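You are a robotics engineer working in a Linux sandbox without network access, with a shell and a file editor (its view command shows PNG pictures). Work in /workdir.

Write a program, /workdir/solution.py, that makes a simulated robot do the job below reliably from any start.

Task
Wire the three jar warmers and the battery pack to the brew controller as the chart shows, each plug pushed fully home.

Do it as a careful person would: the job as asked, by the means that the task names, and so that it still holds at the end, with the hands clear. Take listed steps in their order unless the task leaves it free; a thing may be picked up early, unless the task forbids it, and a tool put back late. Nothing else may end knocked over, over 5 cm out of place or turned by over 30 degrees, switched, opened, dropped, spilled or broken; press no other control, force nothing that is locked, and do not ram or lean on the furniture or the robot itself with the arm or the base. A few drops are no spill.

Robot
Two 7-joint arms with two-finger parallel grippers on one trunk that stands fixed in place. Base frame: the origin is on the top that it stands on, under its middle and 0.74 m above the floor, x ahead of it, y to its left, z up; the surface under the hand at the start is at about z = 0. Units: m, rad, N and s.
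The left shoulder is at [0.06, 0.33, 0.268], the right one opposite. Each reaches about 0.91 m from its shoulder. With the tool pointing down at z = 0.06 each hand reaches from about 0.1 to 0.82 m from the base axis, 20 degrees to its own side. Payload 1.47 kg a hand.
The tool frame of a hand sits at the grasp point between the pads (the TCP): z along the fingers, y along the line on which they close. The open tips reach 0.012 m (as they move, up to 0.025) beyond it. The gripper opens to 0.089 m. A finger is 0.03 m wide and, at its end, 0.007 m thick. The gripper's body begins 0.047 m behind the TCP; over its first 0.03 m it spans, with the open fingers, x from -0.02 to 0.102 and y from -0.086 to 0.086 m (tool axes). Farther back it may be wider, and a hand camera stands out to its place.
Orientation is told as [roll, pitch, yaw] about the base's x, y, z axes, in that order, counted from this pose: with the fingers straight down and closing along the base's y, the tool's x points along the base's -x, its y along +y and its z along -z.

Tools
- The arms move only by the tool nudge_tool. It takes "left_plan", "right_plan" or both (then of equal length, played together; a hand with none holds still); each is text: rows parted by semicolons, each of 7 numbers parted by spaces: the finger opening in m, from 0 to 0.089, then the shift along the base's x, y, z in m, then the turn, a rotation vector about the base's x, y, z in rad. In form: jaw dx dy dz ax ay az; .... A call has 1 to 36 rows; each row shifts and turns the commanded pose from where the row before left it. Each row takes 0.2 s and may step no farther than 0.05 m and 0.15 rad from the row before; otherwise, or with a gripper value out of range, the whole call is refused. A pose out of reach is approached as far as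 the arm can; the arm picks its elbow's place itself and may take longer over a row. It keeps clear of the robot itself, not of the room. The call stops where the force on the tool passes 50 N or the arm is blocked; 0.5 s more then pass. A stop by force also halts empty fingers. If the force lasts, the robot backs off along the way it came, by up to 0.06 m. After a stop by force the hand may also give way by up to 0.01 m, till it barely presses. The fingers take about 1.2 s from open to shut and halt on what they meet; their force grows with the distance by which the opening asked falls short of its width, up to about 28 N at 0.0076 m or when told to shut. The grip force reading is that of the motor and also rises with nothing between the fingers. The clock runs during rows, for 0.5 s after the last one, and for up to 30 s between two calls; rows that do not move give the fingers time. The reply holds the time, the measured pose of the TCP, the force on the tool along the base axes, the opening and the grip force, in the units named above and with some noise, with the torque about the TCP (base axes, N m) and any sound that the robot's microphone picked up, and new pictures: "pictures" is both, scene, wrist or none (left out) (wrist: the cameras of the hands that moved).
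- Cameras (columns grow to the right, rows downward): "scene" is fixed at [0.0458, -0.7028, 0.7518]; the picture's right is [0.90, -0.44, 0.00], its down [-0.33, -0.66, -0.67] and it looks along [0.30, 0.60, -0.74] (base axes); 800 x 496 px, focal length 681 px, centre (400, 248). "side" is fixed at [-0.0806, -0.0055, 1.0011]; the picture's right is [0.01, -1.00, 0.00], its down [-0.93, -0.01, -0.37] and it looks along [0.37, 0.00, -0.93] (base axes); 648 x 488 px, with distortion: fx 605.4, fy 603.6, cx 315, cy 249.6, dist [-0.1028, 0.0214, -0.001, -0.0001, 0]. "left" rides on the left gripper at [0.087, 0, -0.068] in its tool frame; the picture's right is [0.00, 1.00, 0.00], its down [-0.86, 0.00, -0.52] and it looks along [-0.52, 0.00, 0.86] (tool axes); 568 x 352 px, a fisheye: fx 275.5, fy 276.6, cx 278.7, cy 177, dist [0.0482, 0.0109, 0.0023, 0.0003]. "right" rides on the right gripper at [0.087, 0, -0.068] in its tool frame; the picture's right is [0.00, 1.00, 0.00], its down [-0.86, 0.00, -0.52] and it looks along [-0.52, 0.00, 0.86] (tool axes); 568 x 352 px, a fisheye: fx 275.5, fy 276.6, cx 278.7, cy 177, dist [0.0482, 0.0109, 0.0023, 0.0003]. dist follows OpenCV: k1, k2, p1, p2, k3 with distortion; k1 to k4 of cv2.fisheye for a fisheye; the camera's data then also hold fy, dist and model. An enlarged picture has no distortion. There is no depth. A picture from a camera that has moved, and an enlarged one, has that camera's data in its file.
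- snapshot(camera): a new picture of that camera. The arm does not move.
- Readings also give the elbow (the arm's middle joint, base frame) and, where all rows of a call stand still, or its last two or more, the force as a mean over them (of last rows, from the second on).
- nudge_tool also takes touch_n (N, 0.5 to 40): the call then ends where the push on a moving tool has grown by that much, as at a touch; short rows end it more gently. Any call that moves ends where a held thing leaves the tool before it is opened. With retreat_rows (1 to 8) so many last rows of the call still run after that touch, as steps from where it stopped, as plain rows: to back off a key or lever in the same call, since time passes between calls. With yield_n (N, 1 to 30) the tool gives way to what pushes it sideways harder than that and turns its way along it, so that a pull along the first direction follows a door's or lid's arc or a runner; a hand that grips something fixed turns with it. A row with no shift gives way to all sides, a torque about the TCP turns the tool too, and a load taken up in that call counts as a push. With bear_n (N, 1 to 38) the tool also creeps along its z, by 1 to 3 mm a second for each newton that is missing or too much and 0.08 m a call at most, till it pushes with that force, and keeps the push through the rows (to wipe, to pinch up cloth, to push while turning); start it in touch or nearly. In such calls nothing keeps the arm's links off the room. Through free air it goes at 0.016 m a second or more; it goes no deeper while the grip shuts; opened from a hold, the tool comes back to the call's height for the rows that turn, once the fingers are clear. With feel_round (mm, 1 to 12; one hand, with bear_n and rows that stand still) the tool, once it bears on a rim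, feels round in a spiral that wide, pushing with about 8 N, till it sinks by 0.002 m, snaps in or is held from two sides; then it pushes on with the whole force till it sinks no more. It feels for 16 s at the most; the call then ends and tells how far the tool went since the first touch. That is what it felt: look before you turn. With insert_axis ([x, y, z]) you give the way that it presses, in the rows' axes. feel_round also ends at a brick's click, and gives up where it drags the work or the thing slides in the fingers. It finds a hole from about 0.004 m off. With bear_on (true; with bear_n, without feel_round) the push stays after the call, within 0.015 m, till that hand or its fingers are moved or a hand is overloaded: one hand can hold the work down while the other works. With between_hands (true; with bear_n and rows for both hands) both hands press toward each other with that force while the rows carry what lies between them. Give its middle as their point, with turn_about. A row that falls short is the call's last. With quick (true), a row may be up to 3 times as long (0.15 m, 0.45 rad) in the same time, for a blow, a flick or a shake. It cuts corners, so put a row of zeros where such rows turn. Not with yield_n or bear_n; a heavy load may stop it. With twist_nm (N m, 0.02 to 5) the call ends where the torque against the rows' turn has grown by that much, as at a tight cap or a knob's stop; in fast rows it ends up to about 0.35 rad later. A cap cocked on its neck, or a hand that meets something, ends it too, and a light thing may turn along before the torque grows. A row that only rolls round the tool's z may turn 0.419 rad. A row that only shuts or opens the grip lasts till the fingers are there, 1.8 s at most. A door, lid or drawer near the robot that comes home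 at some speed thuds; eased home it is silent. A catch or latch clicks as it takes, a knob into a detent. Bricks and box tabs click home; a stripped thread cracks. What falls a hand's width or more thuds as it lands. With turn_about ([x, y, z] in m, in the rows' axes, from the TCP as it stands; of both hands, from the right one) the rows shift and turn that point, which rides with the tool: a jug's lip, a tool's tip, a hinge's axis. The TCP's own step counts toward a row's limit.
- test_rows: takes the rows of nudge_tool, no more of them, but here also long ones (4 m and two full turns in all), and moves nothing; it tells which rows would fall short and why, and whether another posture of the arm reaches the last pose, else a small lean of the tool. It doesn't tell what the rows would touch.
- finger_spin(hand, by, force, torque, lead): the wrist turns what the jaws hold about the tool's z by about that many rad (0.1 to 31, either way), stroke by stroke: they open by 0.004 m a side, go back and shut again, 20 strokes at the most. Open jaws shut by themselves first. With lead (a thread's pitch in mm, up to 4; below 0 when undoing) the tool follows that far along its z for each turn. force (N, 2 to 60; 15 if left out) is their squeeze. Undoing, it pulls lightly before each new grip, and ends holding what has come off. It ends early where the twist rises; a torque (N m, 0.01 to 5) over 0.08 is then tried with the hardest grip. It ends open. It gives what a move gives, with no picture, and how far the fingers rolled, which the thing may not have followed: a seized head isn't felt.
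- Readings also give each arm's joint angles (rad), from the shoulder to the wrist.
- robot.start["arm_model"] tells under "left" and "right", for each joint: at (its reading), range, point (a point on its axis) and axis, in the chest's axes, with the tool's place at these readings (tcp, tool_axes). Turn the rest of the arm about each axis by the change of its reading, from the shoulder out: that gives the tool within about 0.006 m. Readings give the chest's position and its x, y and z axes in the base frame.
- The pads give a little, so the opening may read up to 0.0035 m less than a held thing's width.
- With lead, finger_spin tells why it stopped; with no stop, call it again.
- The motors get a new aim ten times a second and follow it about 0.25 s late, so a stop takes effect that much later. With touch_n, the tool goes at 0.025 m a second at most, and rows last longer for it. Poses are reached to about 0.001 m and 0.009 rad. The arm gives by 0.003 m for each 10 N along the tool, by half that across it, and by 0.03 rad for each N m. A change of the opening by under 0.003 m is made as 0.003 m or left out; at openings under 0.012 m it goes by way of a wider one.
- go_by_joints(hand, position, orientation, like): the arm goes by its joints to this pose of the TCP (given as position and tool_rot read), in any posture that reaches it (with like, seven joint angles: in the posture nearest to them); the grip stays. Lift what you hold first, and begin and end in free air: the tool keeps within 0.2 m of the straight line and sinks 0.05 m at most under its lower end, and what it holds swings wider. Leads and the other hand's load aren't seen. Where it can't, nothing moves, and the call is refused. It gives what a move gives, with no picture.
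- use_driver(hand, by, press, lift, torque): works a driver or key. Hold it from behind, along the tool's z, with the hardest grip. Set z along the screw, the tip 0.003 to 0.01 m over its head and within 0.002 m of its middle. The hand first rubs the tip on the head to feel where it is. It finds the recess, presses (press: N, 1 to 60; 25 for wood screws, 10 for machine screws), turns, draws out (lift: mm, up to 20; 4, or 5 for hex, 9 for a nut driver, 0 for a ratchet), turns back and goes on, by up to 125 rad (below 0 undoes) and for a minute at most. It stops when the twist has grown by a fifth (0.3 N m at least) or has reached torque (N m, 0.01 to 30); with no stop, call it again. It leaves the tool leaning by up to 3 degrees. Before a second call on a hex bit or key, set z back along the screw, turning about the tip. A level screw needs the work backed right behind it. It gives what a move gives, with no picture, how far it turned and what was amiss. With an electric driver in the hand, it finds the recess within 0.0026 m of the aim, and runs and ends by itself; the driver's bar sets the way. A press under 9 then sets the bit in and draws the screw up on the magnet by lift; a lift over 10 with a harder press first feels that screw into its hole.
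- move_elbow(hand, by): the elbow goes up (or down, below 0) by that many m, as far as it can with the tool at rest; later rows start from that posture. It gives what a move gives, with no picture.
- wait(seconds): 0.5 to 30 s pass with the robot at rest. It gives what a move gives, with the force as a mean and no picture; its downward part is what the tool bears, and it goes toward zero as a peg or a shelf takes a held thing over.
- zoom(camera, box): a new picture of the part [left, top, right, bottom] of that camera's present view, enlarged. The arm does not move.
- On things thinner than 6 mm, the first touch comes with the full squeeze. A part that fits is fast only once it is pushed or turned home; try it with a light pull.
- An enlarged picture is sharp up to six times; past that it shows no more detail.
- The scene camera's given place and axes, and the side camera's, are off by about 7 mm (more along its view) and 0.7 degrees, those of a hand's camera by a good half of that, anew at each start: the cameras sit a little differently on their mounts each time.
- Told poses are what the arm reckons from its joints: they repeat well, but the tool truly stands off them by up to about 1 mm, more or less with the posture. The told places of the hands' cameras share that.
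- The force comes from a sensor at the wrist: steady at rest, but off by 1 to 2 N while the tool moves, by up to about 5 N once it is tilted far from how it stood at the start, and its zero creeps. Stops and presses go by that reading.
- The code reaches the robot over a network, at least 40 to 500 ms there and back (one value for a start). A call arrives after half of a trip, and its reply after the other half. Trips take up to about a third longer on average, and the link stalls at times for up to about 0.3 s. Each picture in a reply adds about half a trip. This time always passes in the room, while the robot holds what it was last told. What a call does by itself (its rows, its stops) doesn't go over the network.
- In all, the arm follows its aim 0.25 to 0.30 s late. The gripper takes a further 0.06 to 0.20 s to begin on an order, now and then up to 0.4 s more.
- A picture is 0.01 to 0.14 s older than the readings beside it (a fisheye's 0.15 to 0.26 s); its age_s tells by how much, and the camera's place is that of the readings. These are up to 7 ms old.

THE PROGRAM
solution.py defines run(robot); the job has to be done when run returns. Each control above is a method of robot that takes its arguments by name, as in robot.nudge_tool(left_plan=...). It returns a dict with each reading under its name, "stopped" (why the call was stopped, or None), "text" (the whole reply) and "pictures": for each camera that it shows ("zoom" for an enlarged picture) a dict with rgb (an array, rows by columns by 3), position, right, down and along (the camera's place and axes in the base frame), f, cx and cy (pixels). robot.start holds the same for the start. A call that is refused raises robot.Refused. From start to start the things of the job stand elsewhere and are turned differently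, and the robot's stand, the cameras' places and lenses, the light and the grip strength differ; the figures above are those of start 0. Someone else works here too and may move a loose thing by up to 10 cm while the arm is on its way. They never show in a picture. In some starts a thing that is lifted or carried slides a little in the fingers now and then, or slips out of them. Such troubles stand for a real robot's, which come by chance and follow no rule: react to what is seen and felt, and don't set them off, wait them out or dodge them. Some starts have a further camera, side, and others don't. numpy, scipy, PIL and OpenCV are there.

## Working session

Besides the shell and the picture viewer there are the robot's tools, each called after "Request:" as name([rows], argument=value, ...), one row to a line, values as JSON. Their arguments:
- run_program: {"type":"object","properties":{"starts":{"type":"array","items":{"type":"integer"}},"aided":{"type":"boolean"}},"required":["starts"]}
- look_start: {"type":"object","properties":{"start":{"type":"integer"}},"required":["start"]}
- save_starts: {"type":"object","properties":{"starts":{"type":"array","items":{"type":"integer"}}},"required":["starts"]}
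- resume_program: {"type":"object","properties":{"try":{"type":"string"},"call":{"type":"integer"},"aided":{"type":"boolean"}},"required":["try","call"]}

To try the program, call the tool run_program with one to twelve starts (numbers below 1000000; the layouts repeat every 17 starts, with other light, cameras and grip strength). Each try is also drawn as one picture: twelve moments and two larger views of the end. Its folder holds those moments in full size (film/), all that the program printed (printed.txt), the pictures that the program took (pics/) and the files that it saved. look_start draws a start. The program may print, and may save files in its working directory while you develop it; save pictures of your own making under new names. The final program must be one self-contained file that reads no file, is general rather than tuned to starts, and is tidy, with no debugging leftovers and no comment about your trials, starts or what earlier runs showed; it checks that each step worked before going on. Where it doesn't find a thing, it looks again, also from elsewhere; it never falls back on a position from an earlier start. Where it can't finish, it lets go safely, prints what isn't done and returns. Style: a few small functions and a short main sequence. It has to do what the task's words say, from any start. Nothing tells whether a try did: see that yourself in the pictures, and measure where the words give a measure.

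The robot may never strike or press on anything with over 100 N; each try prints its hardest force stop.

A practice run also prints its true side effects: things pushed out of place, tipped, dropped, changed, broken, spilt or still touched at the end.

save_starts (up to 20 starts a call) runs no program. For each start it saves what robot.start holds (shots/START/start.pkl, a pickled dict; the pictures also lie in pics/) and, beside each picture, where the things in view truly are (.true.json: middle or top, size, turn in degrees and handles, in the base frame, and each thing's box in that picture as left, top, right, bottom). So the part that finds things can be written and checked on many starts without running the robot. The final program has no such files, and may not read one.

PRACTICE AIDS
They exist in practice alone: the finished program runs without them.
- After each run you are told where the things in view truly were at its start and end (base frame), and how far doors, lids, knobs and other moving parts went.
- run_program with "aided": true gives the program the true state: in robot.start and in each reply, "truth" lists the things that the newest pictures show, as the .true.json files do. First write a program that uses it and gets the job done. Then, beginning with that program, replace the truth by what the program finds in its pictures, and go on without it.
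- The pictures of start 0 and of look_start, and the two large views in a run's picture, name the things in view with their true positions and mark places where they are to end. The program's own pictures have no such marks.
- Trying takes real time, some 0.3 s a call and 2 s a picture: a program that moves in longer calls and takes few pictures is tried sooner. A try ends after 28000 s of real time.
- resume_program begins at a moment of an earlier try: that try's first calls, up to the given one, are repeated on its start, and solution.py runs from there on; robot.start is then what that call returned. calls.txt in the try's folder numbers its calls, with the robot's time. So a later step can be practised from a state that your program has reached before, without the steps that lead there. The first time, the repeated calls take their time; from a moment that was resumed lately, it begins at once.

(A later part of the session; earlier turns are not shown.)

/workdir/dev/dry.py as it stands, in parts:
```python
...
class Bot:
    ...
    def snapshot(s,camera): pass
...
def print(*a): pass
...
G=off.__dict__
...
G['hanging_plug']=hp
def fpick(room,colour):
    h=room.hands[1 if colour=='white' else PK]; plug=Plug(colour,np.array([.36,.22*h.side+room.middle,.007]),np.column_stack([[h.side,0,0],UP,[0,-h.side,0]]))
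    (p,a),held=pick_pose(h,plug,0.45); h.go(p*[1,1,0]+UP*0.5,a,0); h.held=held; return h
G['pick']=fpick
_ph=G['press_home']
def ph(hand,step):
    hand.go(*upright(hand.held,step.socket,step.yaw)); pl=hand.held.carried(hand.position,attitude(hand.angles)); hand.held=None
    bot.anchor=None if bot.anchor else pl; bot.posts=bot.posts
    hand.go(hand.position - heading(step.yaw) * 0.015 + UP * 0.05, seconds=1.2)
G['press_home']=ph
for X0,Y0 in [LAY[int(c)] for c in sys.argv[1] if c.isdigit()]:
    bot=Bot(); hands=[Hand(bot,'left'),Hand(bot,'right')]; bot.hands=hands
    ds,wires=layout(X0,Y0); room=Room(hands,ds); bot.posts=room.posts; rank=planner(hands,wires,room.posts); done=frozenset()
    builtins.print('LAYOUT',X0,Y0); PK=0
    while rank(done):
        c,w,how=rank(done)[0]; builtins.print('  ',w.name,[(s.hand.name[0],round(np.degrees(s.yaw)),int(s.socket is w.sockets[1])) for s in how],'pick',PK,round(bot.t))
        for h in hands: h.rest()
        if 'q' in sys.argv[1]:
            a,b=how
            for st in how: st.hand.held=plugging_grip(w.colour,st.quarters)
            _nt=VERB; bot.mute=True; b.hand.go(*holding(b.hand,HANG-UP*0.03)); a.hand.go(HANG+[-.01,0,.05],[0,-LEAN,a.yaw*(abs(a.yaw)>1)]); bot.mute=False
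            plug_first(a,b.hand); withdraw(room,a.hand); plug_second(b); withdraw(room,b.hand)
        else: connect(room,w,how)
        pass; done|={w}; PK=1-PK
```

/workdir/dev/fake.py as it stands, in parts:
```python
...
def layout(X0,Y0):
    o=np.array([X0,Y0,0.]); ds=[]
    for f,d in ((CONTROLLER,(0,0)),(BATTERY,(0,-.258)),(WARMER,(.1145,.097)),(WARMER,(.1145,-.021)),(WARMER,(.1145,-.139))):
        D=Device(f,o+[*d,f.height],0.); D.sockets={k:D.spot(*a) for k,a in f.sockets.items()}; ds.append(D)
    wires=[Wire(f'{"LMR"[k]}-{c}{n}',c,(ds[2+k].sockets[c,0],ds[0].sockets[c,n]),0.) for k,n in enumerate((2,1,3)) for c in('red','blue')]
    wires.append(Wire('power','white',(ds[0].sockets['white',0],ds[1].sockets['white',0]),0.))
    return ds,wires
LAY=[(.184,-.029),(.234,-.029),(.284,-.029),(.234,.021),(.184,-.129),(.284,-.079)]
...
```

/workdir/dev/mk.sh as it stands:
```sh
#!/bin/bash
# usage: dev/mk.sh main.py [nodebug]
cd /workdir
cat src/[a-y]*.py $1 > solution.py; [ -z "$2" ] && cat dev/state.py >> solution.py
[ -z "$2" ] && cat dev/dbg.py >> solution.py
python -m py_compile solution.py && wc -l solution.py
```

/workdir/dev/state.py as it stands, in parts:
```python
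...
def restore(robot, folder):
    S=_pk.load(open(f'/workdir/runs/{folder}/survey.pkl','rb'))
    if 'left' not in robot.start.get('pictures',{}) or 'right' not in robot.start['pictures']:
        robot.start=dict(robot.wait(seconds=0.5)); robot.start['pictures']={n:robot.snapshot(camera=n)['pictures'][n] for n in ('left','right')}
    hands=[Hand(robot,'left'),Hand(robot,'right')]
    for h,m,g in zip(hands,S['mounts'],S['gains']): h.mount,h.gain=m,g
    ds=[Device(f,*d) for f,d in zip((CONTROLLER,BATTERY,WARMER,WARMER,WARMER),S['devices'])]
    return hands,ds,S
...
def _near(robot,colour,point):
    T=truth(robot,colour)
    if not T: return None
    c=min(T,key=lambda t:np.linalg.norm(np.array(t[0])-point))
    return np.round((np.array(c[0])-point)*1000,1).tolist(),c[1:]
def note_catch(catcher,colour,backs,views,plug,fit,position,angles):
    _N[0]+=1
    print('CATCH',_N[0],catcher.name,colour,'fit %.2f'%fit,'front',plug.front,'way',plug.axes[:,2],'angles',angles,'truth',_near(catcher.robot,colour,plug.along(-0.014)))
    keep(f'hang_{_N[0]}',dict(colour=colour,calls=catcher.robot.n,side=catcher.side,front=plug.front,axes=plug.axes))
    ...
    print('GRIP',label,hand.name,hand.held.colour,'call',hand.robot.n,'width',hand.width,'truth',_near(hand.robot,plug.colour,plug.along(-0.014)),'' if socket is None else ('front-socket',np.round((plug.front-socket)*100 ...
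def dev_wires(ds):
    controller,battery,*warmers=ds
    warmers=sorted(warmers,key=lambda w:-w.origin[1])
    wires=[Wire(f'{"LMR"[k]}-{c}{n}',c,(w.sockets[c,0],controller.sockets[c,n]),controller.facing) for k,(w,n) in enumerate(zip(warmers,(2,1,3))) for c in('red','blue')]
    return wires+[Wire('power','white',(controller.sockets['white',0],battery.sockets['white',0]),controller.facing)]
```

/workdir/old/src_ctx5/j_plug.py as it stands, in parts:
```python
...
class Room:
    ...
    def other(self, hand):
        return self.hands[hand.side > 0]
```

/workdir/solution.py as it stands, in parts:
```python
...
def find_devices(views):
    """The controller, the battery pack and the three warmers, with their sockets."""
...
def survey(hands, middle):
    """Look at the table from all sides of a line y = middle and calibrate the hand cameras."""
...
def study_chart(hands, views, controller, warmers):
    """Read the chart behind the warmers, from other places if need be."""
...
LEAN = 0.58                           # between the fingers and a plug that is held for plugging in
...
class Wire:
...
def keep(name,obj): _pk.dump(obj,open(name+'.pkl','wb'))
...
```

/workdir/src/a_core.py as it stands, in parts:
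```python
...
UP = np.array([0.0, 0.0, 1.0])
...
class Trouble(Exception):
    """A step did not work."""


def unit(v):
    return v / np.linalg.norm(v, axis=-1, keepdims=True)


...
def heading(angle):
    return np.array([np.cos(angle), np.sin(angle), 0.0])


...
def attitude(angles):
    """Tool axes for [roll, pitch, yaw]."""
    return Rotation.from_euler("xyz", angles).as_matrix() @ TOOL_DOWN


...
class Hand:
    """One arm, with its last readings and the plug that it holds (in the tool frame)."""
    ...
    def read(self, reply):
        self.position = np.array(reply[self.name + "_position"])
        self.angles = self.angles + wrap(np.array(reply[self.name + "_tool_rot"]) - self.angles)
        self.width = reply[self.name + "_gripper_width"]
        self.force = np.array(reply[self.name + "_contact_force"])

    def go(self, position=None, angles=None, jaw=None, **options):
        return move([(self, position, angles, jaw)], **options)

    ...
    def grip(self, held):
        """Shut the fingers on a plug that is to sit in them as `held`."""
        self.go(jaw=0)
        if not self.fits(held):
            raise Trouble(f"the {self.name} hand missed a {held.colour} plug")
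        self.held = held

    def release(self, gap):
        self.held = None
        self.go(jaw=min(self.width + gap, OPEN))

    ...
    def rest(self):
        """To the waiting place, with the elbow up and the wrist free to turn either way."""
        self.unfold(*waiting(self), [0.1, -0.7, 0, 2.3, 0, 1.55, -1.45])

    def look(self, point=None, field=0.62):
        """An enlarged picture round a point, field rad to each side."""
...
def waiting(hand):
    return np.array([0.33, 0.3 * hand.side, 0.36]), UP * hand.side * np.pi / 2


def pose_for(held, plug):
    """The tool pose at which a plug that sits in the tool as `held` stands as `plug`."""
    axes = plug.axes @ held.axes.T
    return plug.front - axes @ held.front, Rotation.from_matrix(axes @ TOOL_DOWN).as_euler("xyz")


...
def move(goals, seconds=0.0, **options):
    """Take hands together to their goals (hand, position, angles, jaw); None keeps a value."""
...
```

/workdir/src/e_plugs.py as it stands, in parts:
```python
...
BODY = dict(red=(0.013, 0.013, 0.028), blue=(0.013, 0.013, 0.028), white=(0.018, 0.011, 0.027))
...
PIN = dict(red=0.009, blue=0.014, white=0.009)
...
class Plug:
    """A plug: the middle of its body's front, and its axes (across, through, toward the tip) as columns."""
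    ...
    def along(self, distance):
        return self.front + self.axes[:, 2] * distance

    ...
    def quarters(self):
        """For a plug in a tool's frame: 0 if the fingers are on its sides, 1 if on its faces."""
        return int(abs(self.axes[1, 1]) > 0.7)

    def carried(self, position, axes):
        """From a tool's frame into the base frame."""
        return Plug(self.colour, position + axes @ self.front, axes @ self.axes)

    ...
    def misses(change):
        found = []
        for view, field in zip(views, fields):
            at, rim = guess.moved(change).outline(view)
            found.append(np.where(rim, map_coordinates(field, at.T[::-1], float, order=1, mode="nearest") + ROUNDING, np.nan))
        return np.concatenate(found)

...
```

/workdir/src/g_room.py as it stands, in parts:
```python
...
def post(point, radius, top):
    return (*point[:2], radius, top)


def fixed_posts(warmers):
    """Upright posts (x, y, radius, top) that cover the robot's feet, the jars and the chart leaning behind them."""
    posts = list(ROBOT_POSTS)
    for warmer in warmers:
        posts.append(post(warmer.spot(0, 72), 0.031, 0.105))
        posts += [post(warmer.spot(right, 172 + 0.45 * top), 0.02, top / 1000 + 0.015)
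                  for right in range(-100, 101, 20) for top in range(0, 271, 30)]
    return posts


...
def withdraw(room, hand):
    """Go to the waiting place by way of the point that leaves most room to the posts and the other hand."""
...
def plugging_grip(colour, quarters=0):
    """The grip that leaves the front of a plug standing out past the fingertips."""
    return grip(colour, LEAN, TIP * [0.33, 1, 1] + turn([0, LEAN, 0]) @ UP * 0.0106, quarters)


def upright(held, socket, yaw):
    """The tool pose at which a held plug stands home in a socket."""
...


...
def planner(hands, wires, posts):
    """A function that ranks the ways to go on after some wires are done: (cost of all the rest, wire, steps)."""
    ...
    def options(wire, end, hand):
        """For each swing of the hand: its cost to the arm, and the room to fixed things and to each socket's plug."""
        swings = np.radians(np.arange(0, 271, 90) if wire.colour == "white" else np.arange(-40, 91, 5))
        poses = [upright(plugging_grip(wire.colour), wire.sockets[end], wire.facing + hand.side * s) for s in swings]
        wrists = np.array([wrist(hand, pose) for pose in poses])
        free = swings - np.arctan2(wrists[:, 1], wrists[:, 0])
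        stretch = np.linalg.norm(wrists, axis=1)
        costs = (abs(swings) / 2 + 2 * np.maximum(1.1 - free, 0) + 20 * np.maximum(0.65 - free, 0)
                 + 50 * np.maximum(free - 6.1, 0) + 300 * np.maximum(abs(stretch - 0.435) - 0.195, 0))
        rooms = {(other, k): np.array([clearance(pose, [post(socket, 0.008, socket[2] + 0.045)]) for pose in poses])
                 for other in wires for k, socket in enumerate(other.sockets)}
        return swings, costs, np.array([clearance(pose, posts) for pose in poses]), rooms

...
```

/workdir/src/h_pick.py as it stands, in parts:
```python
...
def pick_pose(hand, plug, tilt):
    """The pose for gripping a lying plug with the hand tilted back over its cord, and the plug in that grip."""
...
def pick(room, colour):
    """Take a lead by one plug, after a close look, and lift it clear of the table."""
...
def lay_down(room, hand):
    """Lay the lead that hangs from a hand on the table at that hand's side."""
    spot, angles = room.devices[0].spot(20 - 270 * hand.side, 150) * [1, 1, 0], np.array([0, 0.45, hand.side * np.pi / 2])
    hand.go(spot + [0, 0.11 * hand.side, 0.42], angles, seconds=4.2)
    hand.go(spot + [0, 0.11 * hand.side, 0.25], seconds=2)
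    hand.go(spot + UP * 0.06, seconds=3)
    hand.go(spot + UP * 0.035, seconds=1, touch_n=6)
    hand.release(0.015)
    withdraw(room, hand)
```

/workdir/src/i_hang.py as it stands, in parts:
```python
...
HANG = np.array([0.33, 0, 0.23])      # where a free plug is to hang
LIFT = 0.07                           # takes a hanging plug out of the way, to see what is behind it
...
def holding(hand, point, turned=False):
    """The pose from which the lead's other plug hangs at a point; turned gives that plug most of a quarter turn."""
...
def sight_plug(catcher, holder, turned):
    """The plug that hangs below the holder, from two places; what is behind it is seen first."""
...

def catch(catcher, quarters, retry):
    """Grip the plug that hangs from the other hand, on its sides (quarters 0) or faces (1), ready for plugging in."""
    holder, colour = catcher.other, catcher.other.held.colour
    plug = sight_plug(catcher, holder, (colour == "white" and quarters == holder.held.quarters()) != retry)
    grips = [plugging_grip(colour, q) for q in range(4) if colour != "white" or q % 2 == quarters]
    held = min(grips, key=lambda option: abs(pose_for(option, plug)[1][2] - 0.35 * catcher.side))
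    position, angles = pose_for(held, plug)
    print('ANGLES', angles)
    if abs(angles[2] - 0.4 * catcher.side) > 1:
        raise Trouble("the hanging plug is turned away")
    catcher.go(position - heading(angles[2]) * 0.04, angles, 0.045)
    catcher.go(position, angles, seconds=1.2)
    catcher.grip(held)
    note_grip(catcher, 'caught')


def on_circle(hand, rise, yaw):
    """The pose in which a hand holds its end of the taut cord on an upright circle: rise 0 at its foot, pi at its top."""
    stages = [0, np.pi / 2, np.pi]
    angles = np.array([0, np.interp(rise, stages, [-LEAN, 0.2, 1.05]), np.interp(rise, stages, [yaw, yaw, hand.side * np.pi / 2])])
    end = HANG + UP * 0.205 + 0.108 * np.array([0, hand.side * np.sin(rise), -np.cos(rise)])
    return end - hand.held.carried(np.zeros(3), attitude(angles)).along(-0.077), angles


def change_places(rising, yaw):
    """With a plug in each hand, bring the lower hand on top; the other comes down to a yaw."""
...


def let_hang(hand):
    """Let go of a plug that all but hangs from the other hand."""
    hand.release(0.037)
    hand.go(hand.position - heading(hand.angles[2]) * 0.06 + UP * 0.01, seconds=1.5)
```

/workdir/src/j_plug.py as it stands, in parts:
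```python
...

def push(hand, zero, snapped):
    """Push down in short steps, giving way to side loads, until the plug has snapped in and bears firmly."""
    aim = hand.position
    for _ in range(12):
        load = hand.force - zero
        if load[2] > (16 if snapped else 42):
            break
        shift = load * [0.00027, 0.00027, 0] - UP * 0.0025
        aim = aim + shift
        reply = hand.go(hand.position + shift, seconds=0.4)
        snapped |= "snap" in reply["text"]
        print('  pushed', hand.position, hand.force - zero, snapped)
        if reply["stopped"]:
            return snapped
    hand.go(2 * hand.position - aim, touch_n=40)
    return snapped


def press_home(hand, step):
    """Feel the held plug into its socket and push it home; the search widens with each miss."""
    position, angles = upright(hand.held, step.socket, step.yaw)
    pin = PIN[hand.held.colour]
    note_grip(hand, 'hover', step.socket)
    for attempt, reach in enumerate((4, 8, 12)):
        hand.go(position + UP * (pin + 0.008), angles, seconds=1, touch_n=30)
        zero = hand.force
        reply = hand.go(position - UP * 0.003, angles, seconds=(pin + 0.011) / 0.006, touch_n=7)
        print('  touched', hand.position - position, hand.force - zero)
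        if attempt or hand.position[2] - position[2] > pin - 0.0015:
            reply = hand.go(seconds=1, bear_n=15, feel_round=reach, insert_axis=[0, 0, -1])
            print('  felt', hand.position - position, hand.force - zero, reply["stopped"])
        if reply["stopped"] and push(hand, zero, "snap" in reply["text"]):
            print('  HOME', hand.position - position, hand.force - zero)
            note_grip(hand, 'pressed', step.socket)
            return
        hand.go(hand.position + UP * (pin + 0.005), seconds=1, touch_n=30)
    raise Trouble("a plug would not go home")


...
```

```bash
cd /workdir && python - <<'E'
p='/workdir/src/i_hang.py'; s=open(p).read()
a=s.index('def catch(');b=s.index('def on_circle')
s=s[:a]+'''def catch(catcher, quarters):
    """Grip the plug that hangs from the other hand, on its sides (quarters 0) or faces (1), ready for plugging in."""
    holder, colour = catcher.other, catcher.other.held.colour
    grips = [plugging_grip(colour, q) for q in range(4) if colour != "white" or q % 2 == quarters]
    likely = colour == "white" and quarters == holder.held.quarters()
    for turned in (likely, not likely):
        plug = sight_plug(catcher, holder, turned)
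        held = min(grips, key=lambda option: abs(pose_for(option, plug)[1][2] - 0.35 * catcher.side))
        position, angles = pose_for(held, plug)
        print('ANGLES', angles)
        if abs(angles[2] - 0.4 * catcher.side) < 1:
            catcher.go(position - heading(angles[2]) * 0.04, angles, 0.045)
            catcher.go(position, angles, seconds=1.2)
            catcher.grip(held)
            note_grip(catcher, 'caught')
            return
    raise Trouble("the hanging plug is turned away")


'''+s[b:]
a=s.index('def let_hang')
s=s[:a]+'''def let_go(hand):
    """Open the fingers and draw them back: by a little among the devices, wide in free air."""
    if hand.position[2] < 0.15:
        hand.release(0.006)
        hand.go(hand.position - heading(hand.angles[2]) * 0.015 * (hand.angles[1] < -0.5) + UP * 0.05, seconds=1.2)
    else:
        hand.release(0.037)
        hand.go(hand.position - attitude(hand.angles)[:, 2] * 0.06, seconds=1.5)
'''
open(p,'w').write(s)
p='/workdir/src/j_plug.py'; s=open(p).read()
a=s.index('def press_home')
s=s[:a]+'''def press_home(step):
    """Feel the held plug into its socket and push it home; the search widens with each miss."""
    hand, pin = step.hand, PIN[step.hand.held.colour]
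    position, angles = over_socket(step, 0)
    note_grip(hand, 'hover', step.socket)
    for attempt, reach in enumerate((4, 8, 12)):
        hand.go(position + UP * (pin + 0.008), angles, seconds=1, touch_n=30)
        zero = hand.force
        reply = hand.go(position - UP * 0.003, angles, seconds=(pin + 0.011) / 0.006, touch_n=7)
        print('  touched', hand.position - position, hand.force - zero)
        if attempt or hand.position[2] - position[2] > pin - 0.0015:
            reply = hand.go(seconds=1, bear_n=15, feel_round=reach, insert_axis=[0, 0, -1])
            print('  felt', hand.position - position, hand.force - zero, bool(reply["stopped"]))
        if reply["stopped"] and push(hand, zero, "snap" in reply["text"], position):
            note_grip(hand, 'pressed', step.socket)
            return hand.held, hand.position, hand.angles
        hand.go(hand.position + UP * (pin + 0.005), seconds=1, touch_n=30)
    hand.held = None
    raise Trouble("a plug would not go home")


def over_socket(step, height):
    position, angles = upright(step.hand.held, step.socket, step.yaw)
    return position + UP * height, angles


def carry(step):
    """Bring a plug over its socket; if the other hand holds the other end, it keeps the cord above."""
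    hand, holder, swing = step.hand, step.hand.other, min(abs(step.yaw), 0.5)
    if holder.held:
        above = step.socket + [0.05, (0.04 + 0.02 * swing) * holder.side, -0.075 - 0.015 * swing]
        for height in (0.18, 0.025):
            move([(hand, *over_socket(step, height), None), (holder, *holding(holder, above + UP * height), None)], seconds=3)
    else:
        hand.go(*over_socket(step, 0.11), seconds=4)
        hand.go(*over_socket(step, 0.025), seconds=2)


def unplug(hand, held, position, angles):
    """Take a plug out again, in the grip in which it went in."""
    hand.go(position + UP * 0.22, angles, BODY[held.colour][held.quarters()] + 0.01)
    hand.go(position - heading(angles[2]) * 0.015 + UP * 0.05, angles, seconds=2)
    hand.go(position, angles, seconds=2, touch_n=10)
    hand.grip(held)
    hand.go(position + UP * 0.04, angles, seconds=2.5)


def ready(step):
    """Whether a step's hand holds its plug in the grip for plugging in."""
    return step.hand.held.axes[2, 2] > 0.6


def get_ready(steps):
    """Give each hand a plug in the grip for plugging in, with the first one below."""
    first = steps[0]
    while True:
        lower, upper = sorted(steps, key=lambda step: step.hand.position[2] if step.hand.held else 0)
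        if not lower.hand.held:
            catch(lower.hand, lower.quarters)
        elif not ready(lower):
            let_go(lower.hand)
        elif not ready(upper) or upper is first or abs(lower.hand.angles[2] - first.yaw) > 2:
            change_places(lower.hand, first.yaw * (upper is first and ready(upper) and abs(first.yaw) > 1))
        else:
            return


def get_clear(room):
    """Take the empty hands to their waiting places, and a held plug up from the devices."""
    for hand in sorted(room.hands, key=lambda hand: bool(hand.held)):
        try:
            if not hand.held:
                let_go(hand)
                withdraw(room, hand)
                hand.rest()
            elif hand.position[2] < 0.15:
                hand.go(hand.position + UP * 0.05, seconds=2)
        except (Trouble, hand.robot.Refused) as trouble:
            print(trouble)


def connect(room, steps):
    """Plug in both ends of the lead that a hand holds, going back a stage after each setback."""
    seated, setbacks = [], 0
    while len(seated) < 2:
        try:
            if seated and not steps[1].hand.held:
                unplug(steps[0].hand, *seated[0])
                seated.clear()
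            if not seated:
                get_ready(steps)
            step = steps[len(seated)]
            carry(step)
            seated.append(press_home(step))
            let_go(step.hand)
            withdraw(room, step.hand)
        except Trouble as trouble:
            print('TROUBLE', trouble, room.hands[0].robot.n); room.hands[0].robot.snapshot(camera='scene')
            setbacks += 1
            if len(seated) == 1 and setbacks > 8:
                steps[1].hand.held = None
                raise Stuck("a lead is in at one end only")
            if not seated and (setbacks > 3 or not any(hand.held for hand in room.hands)):
                raise Trouble("the lead has to be taken up anew")
            get_clear(room)


def empty_hands(room):
    """Lay down what the hands hold and take them to their waiting places."""
    lower, upper = sorted(room.hands, key=lambda hand: hand.position[2])
    if upper.held:
        lower.held = None
    get_clear(room)
    for hand in room.hands:
        if hand.held:
            try:
                lay_down(room, hand)
            except Trouble as trouble:
                print(trouble)
                hand.held = None
                get_clear(room)


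def lay_wire(room, options):
    """Take up a lead and lay the wire of its colour that suits the hand that took it."""
    colour = min(options, key=lambda option: option[0] + 3 * room.misses[option[1].colour])[1].colour
    room.misses[colour] += 1
    picker = pick(room, colour)
    room.misses[colour] = 0
    _, wire, steps = min((option for option in options if option[1].colour == colour),
                         key=lambda option: option[0] + 2 * (option[2][0].hand is not picker))
    print('WIRE',wire.name,[(s.hand.name,round(np.degrees(s.yaw)),s.quarters) for s in steps],'picker',picker.name,'call',picker.robot.n)
    connect(room, steps)
    room.posts += [plug_post(socket) for socket in wire.sockets]
    return wire


class Room:
    """The hands, the devices, the posts that the hands keep clear of, and what has been tried in picking leads up."""

    def __init__(self, hands, devices):
        self.hands, self.devices = hands, devices
        self.posts = fixed_posts(devices[2:])
        self.middle = devices[0].origin[1] - 0.02
        self.tried, self.misses = [], dict.fromkeys(BODY, 0)
'''
s=s.replace("def push(hand, zero, snapped):","def push(hand, zero, snapped, home):").replace("print('  pushed', hand.position, hand.force - zero, snapped)","print('  pushed', hand.position - home, hand.force - zero, snapped)")
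open(p,'w').write(s)
p='/workdir/src/g_room.py'; s=open(p).read()
s=s.replace("[post(socket, 0.008, socket[2] + 0.045)]","[plug_post(socket)]").replace('''def fixed_posts(''','''def plug_post(socket):
    return post(socket, 0.008, socket[2] + 0.045)


def fixed_posts(''')
open(p,'w').write(s)
p='/workdir/src/a_core.py'; s=open(p).read()
s=s.replace('''    """A step did not work."""
''','''    """A step did not work."""


class Stuck(Exception):
    """The job cannot be finished."""
''')
open(p,'w').write(s)
p='/workdir/src/h_pick.py'; s=open(p).read()
s=s.replace('''    hand.release(0.015)
    withdraw''','''    let_go(hand)
    withdraw''')
open(p,'w').write(s)
p='/workdir/dev/state.py'; s=open(p).read()
a=s.index('def note_catch');b=s.index('def dev_wires')
s=s[:a]+'''def note_catch(catcher,plug,fit):
    print('CATCH',catcher.name,plug.colour,'call',catcher.robot.n,'fit %.2f'%fit,'front',plug.front,'way',plug.axes[:,2],'truth',_near(catcher.robot,plug.colour,plug.along(-0.014)))
def note_grip(hand,label,socket=None):
    plug=hand.held.carried(hand.position,attitude(hand.angles))
    hand.look(plug.along(-0.005),0.22)
    print('GRIP',label,hand.name,hand.held.colour,'call',hand.robot.n,'width',hand.width,'truth',_near(hand.robot,plug.colour,plug.along(-0.014)),'' if socket is None else ('front-socket',np.round((plug.front-socket)*1000,1).tolist()))
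'''+s[b:]
s=s.replace("    for h,m,g in zip(hands","    hands[0].other,hands[1].other=hands[::-1]\n    for h,m,g in zip(hands")
open(p,'w').write(s)
p='/workdir/dev/dry.py'; s=open(p).read()
a=s.index('def fpick')
s=s[:a]+'''def fpick(room,colour):
    h=room.hands[1 if colour=='white' else PK]; plug=Plug(colour,np.array([.36,.22*h.side+room.middle,.007]),np.column_stack([[h.side,0,0],UP,[0,-h.side,0]]))
    (p,a),held=pick_pose(h,plug,TILTS[NW%3]); h.go(p*[1,1,0]+UP*0.5,a,0); h.held=held; return h
TILTS=(0.45,0.05,-0.35)
G['pick']=fpick
Hand.fits=lambda *a:True
def ph(step):
    hand=step.hand
    hand.go(*upright(hand.held,step.socket,step.yaw)); pl=hand.held.carried(hand.position,attitude(hand.angles))
    bot.anchor=None if bot.anchor else pl
    return hand.held,hand.position,hand.angles
G['press_home']=ph
G['print']=lambda *a: builtins.print(' ',*a[1:],round(bot.t)) if a[0] in('WIRE','TROUBLE') else None
Bot.n=0; Bot.Refused=ValueError
for X0,Y0 in [LAY[int(c)] for c in sys.argv[1] if c.isdigit()]:
    bot=Bot(); hands=[Hand(bot,'left'),Hand(bot,'right')]; bot.hands=hands; hands[0].other,hands[1].other=hands[::-1]
    ds,wires=layout(X0,Y0); room=Room(hands,ds); bot.posts=list(room.posts); rank=planner(hands,wires,list(room.posts)); done=frozenset()
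    builtins.print('LAYOUT',X0,Y0); PK=0; NW=0
    while rank(done):
        for h in hands: h.rest()
        if 'w' in sys.argv[1]: bot.mute=rank(done)[0][1].colour!='white'
        done|={lay_wire(room,rank(done))}; PK=1-PK; NW+=1
        if 'o' in sys.argv[1] and NW==3: break
'''
open(p,'w').write(s)
E
cd dev && time python dry.py o1 2>&1 | tail -40
```

```text
LAYOUT 0.234 -0.029
  M-blue1 [('left', 0, 0), ('right', 0, 0)] picker left call 0 2
     carry:55 gap (0.112, 'wrist', 'finger') cord 0.230 room 0.012 sv 0.022 
     withdraw:55 gap (0.076, 'finger', 'finger') cord 0.253 room 0.027 sv 0.022 
  R-blue3 [('right', -20, 0), ('left', 0, 0)] picker right call 0 135
     carry:57 gap (0.005, 'wrist', 'camera') cord 0.249 room 0.069 sv 0.089 
  L-blue2 [('left', 0, 0), ('right', 0, 0)] picker left call 0 266
     change_places:100 gap (0.152, 'finger', 'wrist') cord 0.296 room 0.085 sv 0.110 
     change_places:100 gap (0.082, 'finger', 'wrist') cord 0.295 room 0.085 sv 0.079 
real	0m7.173s
user	0m6.655s
sys	0m0.208s
```

```bash
cd /workdir && sed -i 's/np.array(\[0.33, 0.3 \* hand.side, 0.36\])/np.array([0.33, 0.4 * hand.side, 0.36])/' src/a_core.py && cd dev && (python dry.py 023 > v/d1.txt 2>&1 & python dry.py 451 > v/d2.txt 2>&1; wait); cat v/d1.txt v/d2.txt | sed "s/picker //; s/call 0 //" | cut -c1-130
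```

```text
LAYOUT 0.184 -0.029
  L-red2 [('left', 0, 0), ('right', -20, 0)] left 3
  L-blue2 [('right', 0, 0), ('left', 5, 0)] right 133
  R-red3 [('left', 0, 0), ('right', 20, 0)] left 265
     change_places:100 gap (0.152, 'finger', 'wrist') cord 0.296 room 0.085 sv 0.110 
     change_places:100 gap (0.082, 'finger', 'wrist') cord 0.295 room 0.085 sv 0.079 
  M-blue1 [('right', -5, 0), ('left', 10, 0)] right 400
     let_go:108 gap (0.139, 'wrist', 'upper') cord 0.000 room 0.005 sv 0.086 
     withdraw:55 gap (0.123, 'wrist', 'upper') cord 0.000 room 0.005 sv 0.081 
  M-red1 [('left', 0, 0), ('right', -5, 0)] left 531
     carry:57 gap (0.151, 'upper', 'wrist') cord 0.253 room 0.004 sv 0.071 
     carry:58 gap (0.149, 'upper', 'wrist') cord 0.199 room 0.004 sv 0.068 
     ph:74 gap (0.149, 'upper', 'wrist') cord 0.165 room 0.004 sv 0.089 
     release:129 gap (0.15, 'upper', 'wrist') cord 0.000 room 0.004 sv 0.095 
     let_go:108 gap (0.148, 'upper', 'wrist') cord 0.000 room -0.005 sv 0.070 
     withdraw:55 gap (0.125, 'upper', 'wrist') cord 0.000 room -0.005 sv 0.064 
  R-blue3 [('right', -10, 0), ('left', 0, 0)] right 663
     change_places:100 gap (0.152, 'wrist', 'finger') cord 0.296 room 0.085 sv 0.110 
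     change_places:100 gap (0.082, 'wrist', 'finger') cord 0.295 room 0.085 sv 0.079 
     let_go:108 gap (0.11, 'finger', 'camera') cord 0.251 room 0.002 sv 0.073 
     withdraw:55 gap (0.045, 'finger', 'finger') cord 0.251 room 0.003 sv 0.088 
  power [('left', 0, 0), ('right', -180, 0)] right 795
     sight_plug:52 gap (0.264, 'wrist', 'finger') cord 0.000 room 0.212 sv 0.018 
     sight_plug:57 gap (0.058, 'wrist', 'fore') cord 0.000 room 0.306 sv 0.018 
     sight_plug:52 gap (0.14, 'fore', 'wrist') cord 0.000 room 0.273 sv 0.010 
     sight_plug:57 gap (0.043, 'fore', 'wrist') cord 0.000 room 0.296 sv 0.010 
LAYOUT 0.284 -0.029
  M-blue1 [('left', 0, 0), ('right', 0, 0)] left 3
     carry:55 gap (0.118, 'wrist', 'finger') cord 0.293 room 0.095 sv 0.038 
     carry:55 gap (0.09, 'wrist', 'finger') cord 0.230 room 0.013 sv 0.037 
     withdraw:55 gap (0.076, 'finger', 'finger') cord 0.253 room 0.027 sv 0.034 
  R-blue3 [('right', -20, 0), ('left', 0, 0)] right 136
  L-blue2 [('left', 5, 0), ('right', 0, 0)] left 268
     change_places:100 gap (0.152, 'finger', 'wrist') cord 0.296 room 0.085 sv 0.110 
     change_places:100 gap (0.082, 'finger', 'wrist') cord 0.295 room 0.085 sv 0.079 
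     ph:74 gap (0.306, 'upper', 'wrist') cord 0.194 room 0.092 sv 0.037 
     release:129 gap (0.306, 'upper', 'wrist') cord 0.000 room 0.092 sv 0.037 
     let_go:108 gap (0.304, 'upper', 'wrist') cord 0.000 room 0.079 sv 0.037 
  M-red1 [('right', -5, 0), ('left', 0, 0)] right 400
  R-red3 [('left', 0, 0), ('right', 0, 0)] left 533
     carry:55 gap (0.118, 'wrist', 'finger') cord 0.293 room 0.095 sv 0.039 
     withdraw:55 gap (0.076, 'finger', 'finger') cord 0.253 room 0.027 sv 0.037 
     withdraw:57 gap (0.076, 'finger', 'finger') cord 0.253 room 0.141 sv 0.038 
  L-red2 [('right', 0, 0), ('left', 0, 0)] right 666
     change_places:100 gap (0.152, 'wrist', 'finger') cord 0.296 room 0.085 sv 0.110 
     change_places:100 gap (0.082, 'wrist', 'finger') cord 0.295 room 0.085 sv 0.079 
  power [('left', 0, 0), ('right', -180, 0)] right 799
     sight_plug:52 gap (0.264, 'wrist', 'finger') cord 0.000 room 0.212 sv 0.018 
     sight_plug:57 gap (0.058, 'wrist', 'fore') cord 0.000 room 0.306 sv 0.018 
     sight_plug:52 gap (0.14, 'fore', 'wrist') cord 0.000 room 0.273 sv 0.010 
     sight_plug:57 gap (0.043, 'fore', 'wrist') cord 0.000 room 0.296 sv 0.010 
LAYOUT 0.234 0.021
  M-blue1 [('left', 0, 0), ('right', 0, 0)] left 3
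  R-blue3 [('right', -5, 0), ('left', 0, 0)] right 136
  L-blue2 [('left', 5, 0), ('right', 0, 0)] left 268
     change_places:100 gap (0.152, 'finger', 'wrist') cord 0.296 room 0.085 sv 0.110 
     change_places:100 gap (0.082, 'finger', 'wrist') cord 0.295 room 0.085 sv 0.079 
  R-red3 [('right', -5, 0), ('left', 0, 0)] right 402
     ph:74 gap (0.259, 'wrist', 'upper') cord 0.201 room 0.031 sv 0.037 
     release:129 gap (0.26, 'wrist', 'upper') cord 0.000 room 0.031 sv 0.037 
     let_go:108 gap (0.259, 'wrist', 'upper') cord 0.000 room 0.017 sv 0.038 
  M-red1 [('left', 0, 0), ('right', 0, 0)] left 535
  L-red2 [('right', 0, 0), ('left', 0, 0)] right 668
     change_places:100 gap (0.152, 'wrist', 'finger') cord 0.296 room 0.085 sv 0.110 
     change_places:100 gap (0.082, 'wrist', 'finger') cord 0.295 room 0.085 sv 0.079 
  power [('left', 0, 0), ('right', -180, 0)] right 801
     sight_plug:52 gap (0.264, 'wrist', 'finger') cord 0.000 room 0.220 sv 0.018 
     sight_plug:57 gap (0.059, 'wrist', 'fore') cord 0.000 room 0.306 sv 0.019 
     sight_plug:52 gap (0.14, 'fore', 'wrist') cord 0.000 room 0.273 sv 0.010 
     sight_plug:57 gap (0.043, 'fore', 'wrist') cord 0.000 room 0.296 sv 0.010 
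LAYOUT 0.184 -0.129
  power [('left', 270, 1), ('right', -180, 0)] right 2
  M-blue1 [('right', -25, 0), ('left', 0, 0)] right 160
  R-blue3 [('left', -30, 0), ('right', -45, 0)] left 293
     change_places:100 gap (0.152, 'finger', 'wrist') cord 0.296 room 0.085 sv 0.110 
     change_places:100 gap (0.082, 'finger', 'wrist') cord 0.295 room 0.085 sv 0.079 
  L-blue2 [('right', 0, 0), ('left', 0, 0)] right 423
  M-red1 [('left', 0, 0), ('right', 10, 0)] left 557
     let_go:108 gap (0.295, 'upper', 'hand') cord 0.000 room 0.003 sv 0.066 
     withdraw:55 gap (0.295, 'upper', 'hand') cord 0.000 room 0.004 sv 0.076 
  L-red2 [('right', 0, 0), ('left', 0, 0)] right 690
     change_places:100 gap (0.152, 'wrist', 'finger') cord 0.296 room 0.085 sv 0.110 
     change_places:100 gap (0.082, 'wrist', 'finger') cord 0.295 room 0.085 sv 0.079 
     let_go:108 gap (0.14, 'wrist', 'upper') cord 0.000 room 0.000 sv 0.088 
     withdraw:55 gap (0.113, 'wrist', 'upper') cord 0.000 room 0.000 sv 0.081 
  R-red3 [('left', -10, 0), ('right', -10, 0)] left 825
     carry:55 gap (0.077, 'wrist', 'upper') cord 0.293 room 0.015 sv 0.038 
     carry:55 gap (0.028, 'wrist', 'upper') cord 0.227 room 0.009 sv 0.092 
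     ph:74 gap (0.029, 'wrist', 'upper') cord 0.251 room 0.009 sv 0.109 
     let_go:108 gap (0.025, 'wrist', 'upper') cord 0.251 room 0.004 sv 0.106 
     withdraw:55 gap (0.026, 'wrist', 'upper') cord 0.251 room 0.005 sv 0.057 
     let_go:108 gap (0.292, 'upper', 'wrist') cord 0.000 room 0.000 sv 0.067 
     withdraw:55 gap (0.292, 'upper', 'wrist') cord 0.000 room 0.001 sv 0.084 
LAYOUT 0.284 -0.079
  R-blue3 [('left', 0, 0), ('right', -20, 0)] left 3
     carry:55 gap (0.097, 'wrist', 'finger') cord 0.293 room 0.070 sv 0.017 
     withdraw:57 gap (0.076, 'finger', 'finger') cord 0.253 room 0.077 sv 0.034 
  M-blue1 [('right', -10, 0), ('left', 0, 0)] right 133
  L-blue2 [('left', 5, 0), ('right', -10, 0)] left 267
     change_places:100 gap (0.152, 'finger', 'wrist') cord 0.296 room 0.085 sv 0.110 
     change_places:100 gap (0.082, 'finger', 'wrist') cord 0.295 room 0.085 sv 0.079 
  M-red1 [('right', -5, 0), ('left', 0, 0)] right 397
  R-red3 [('left', 0, 0), ('right', 0, 0)] left 531
     withdraw:57 gap (0.076, 'finger', 'finger') cord 0.253 room 0.108 sv 0.035 
     ph:74 gap (0.287, 'upper', 'wrist') cord 0.201 room 0.085 sv 0.037 
     release:129 gap (0.287, 'upper', 'wrist') cord 0.000 room 0.085 sv 0.037 
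     let_go:108 gap (0.282, 'upper', 'wrist') cord 0.000 room 0.071 sv 0.038 
  L-red2 [('right', 0, 0), ('left', 0, 0)] right 663
     change_places:100 gap (0.152, 'wrist', 'finger') cord 0.296 room 0.085 sv 0.110 
     change_places:100 gap (0.082, 'wrist', 'finger') cord 0.295 room 0.085 sv 0.079 
  power [('left', 0, 0), ('right', -180, 0)] right 796
     sight_plug:52 gap (0.264, 'wrist', 'finger') cord 0.000 room 0.212 sv 0.018 
     sight_plug:57 gap (0.057, 'wrist', 'fore') cord 0.000 room 0.306 sv 0.018 
     sight_plug:52 gap (0.14, 'fore', 'wrist') cord 0.000 room 0.273 sv 0.010 
     sight_plug:57 gap (0.043, 'fore', 'wrist') cord 0.000 room 0.296 sv 0.010 
LAYOUT 0.234 -0.029
  M-blue1 [('left', 0, 0), ('right', 0, 0)] left 3
     carry:55 gap (0.112, 'wrist', 'finger') cord 0.230 room 0.012 sv 0.021 
     withdraw:55 gap (0.076, 'finger', 'finger') cord 0.253 room 0.027 sv 0.021 
  R-blue3 [('right', -20, 0), ('left', 0, 0)] right 136
  L-blue2 [('left', 0, 0), ('right', 0, 0)] left 268
     change_places:100 gap (0.152, 'finger', 'wrist') cord 0.296 room 0.085 sv 0.110 
     change_places:100 gap (0.082, 'finger', 'wrist') cord 0.295 room 0.085 sv 0.079 
  M-red1 [('right', 0, 0), ('left', 0, 0)] right 401
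  R-red3 [('left', 0, 0), ('right', 0, 0)] left 534
     ph:74 gap (0.23, 'upper', 'wrist') cord 0.201 room 0.025 sv 0.027 
     release:129 gap (0.23, 'upper', 'wrist') cord 0.000 room 0.025 sv 0.032 
     let_go:108 gap (0.227, 'upper', 'wrist') cord 0.000 room 0.010 sv 0.022 
  L-red2 [('right', 0, 0), ('left', 0, 0)] right 666
     change_places:100 gap (0.152, 'wrist', 'finger') cord 0.296 room 0.085 sv 0.110 
     change_places:100 gap (0.082, 'wrist', 'finger') cord 0.295 room 0.085 sv 0.079 
  power [('left', 0, 0), ('right', -180, 0)] right 799
     sight_plug:52 gap (0.264, 'wrist', 'finger') cord 0.000 room 0.212 sv 0.018 
     sight_plug:57 gap (0.058, 'wrist', 'fore') cord 0.000 room 0.306 sv 0.018 
     sight_plug:52 gap (0.14, 'fore', 'wrist') cord 0.000 room 0.273 sv 0.010 
     sight_plug:57 gap (0.043, 'fore', 'wrist') cord 0.000 room 0.296 sv 0.010 
```

```bash
cd /workdir && python - <<'E'
p='/workdir/src/i_hang.py'; s=open(p).read()
s=s.replace("hand.go(hand.position - heading(hand.angles[2]) * 0.015 * (hand.angles[1] < -0.5) + UP * 0.05, seconds=1.2)","hand.go(hand.position + UP * 0.05, seconds=1.2)")
open(p,'w').write(s)
p='/workdir/src/j_plug.py'; s=open(p).read()
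s=s.replace("hand.go(position - heading(angles[2]) * 0.015 + UP * 0.05, angles, seconds=2)","hand.go(position + UP * 0.05, angles, seconds=2)")
open(p,'w').write(s)
E
cat > src/z_main.py <<'E'


# ---------------------------------------------------------------- the job

def list_wires(hands, views, devices):
    """The seven wires, each with its two sockets."""
    controller, battery, *warmers = devices
    row = controller.sockets["red", 1] - controller.sockets["white", 0]
    facing = np.arctan2(-row[0], row[1])
    wires = [Wire(f"{colour} lead {n}", colour, (warmer.sockets[colour, 0], controller.sockets[colour, n]), facing)
             for colour, warmer, n in study_chart(hands, views, controller, warmers)]
    return wires + [Wire("power lead", "white", (controller.sockets["white", 0], battery.sockets["white", 0]), facing)]


def look_round(hands):
    """Find the devices and read the chart, from other places if need be."""
    for middle in (-0.07, -0.03, -0.11):
        try:
            move([(hand, np.append(hand.position[:2], 0.37), None, None) for hand in hands])
            for hand in hands:
                hand.rest()
            views = survey(hands, middle)
            devices = find_devices(views)
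            return Room(hands, devices), list_wires(hands, views, devices)
        except Trouble as trouble:
            print(trouble)
    raise Stuck("the devices or the chart could not be made out")


def wire_up(room, wires):
    """Lay the wires in the order that leaves the hands most room; returns those that are done."""
    ranking, done = planner(room.hands, wires, list(room.posts)), frozenset()
    for _ in range(len(wires) + 12):
        try:
            for hand in room.hands:
                hand.rest()
            if len(done) == len(wires):
                break
            done |= {lay_wire(room, ranking(done))}
        except (Trouble, Stuck, room.hands[0].robot.Refused) as trouble:
            print('TROUBLE2', trouble, room.hands[0].robot.n); room.hands[0].robot.snapshot(camera='scene')
            empty_hands(room)
            if isinstance(trouble, Stuck):
                break
    return done


def run(robot):
    left, right = Hand(robot, "left"), Hand(robot, "right")
    left.other, right.other = right, left
    try:
        room, wires = look_round([left, right])
    except (Stuck, robot.Refused) as trouble:
        print(f"Nothing is wired: {trouble}")
        return
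    keep('survey',dict(mounts=[h.mount for h in room.hands],gains=[h.gain for h in room.hands],devices=[(d.origin,d.facing,d.sockets) for d in room.devices]))
    done = wire_up(room, wires)
    missing = [wire.name for wire in wires if wire not in done]
    print("Not done: " + ", ".join(missing) if missing else "All seven leads are plugged in.")
E
sed -i 's#for f in sorted(glob.glob(./workdir/src/\*.py.))#for f in sorted(glob.glob("/workdir/src/[a-y]*.py"))#' dev/off.py; grep -n "src/" dev/off.py
dev/mk.sh src/z_main.py; python -m pyflakes solution.py 2>/dev/null | head
```

```text
4:for f in sorted(glob.glob("/workdir/src/[a-y]*.py")): exec(compile(open(f).read(),f,'exec'))
1276 solution.py
```

```bash
cd /workdir && cat > dev/e12.py <<'E'


def run(robot):
    global lying_plugs
    hands=[Hand(robot,'left'),Hand(robot,'right')]; hands[0].other,hands[1].other=hands[::-1]
    move([(h,np.append(h.position[:2],0.37),None,None) for h in hands])
    for h in hands: h.rest()
    ds=find_devices(survey(hands,-0.07)); room=Room(hands,ds)
    lp=lying_plugs
    lying_plugs=lambda *a:[(p,u) for p,u in lp(*a) if p.front[0]<0.305 and p.front[1]>-0.05]
    for colour in ('red','blue'):
        for k in range(3):
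            try:
                for h in hands: h.rest()
                h=pick(room,colour); print('PICKED',colour,robot.n); robot.snapshot(camera='scene')
                h.go(*holding(h,HANG+UP*LIFT),seconds=4); h.go(seconds=3); robot.snapshot(camera='scene')
                lay_down(room,h); robot.snapshot(camera='scene'); break
            except Trouble as t:
                print('TROUBLE',t,robot.n); robot.snapshot(camera='scene'); empty_hands(room)
                if 'found' in str(t): break
E
dev/mk.sh dev/e12.py
```

```text
1237 solution.py
```

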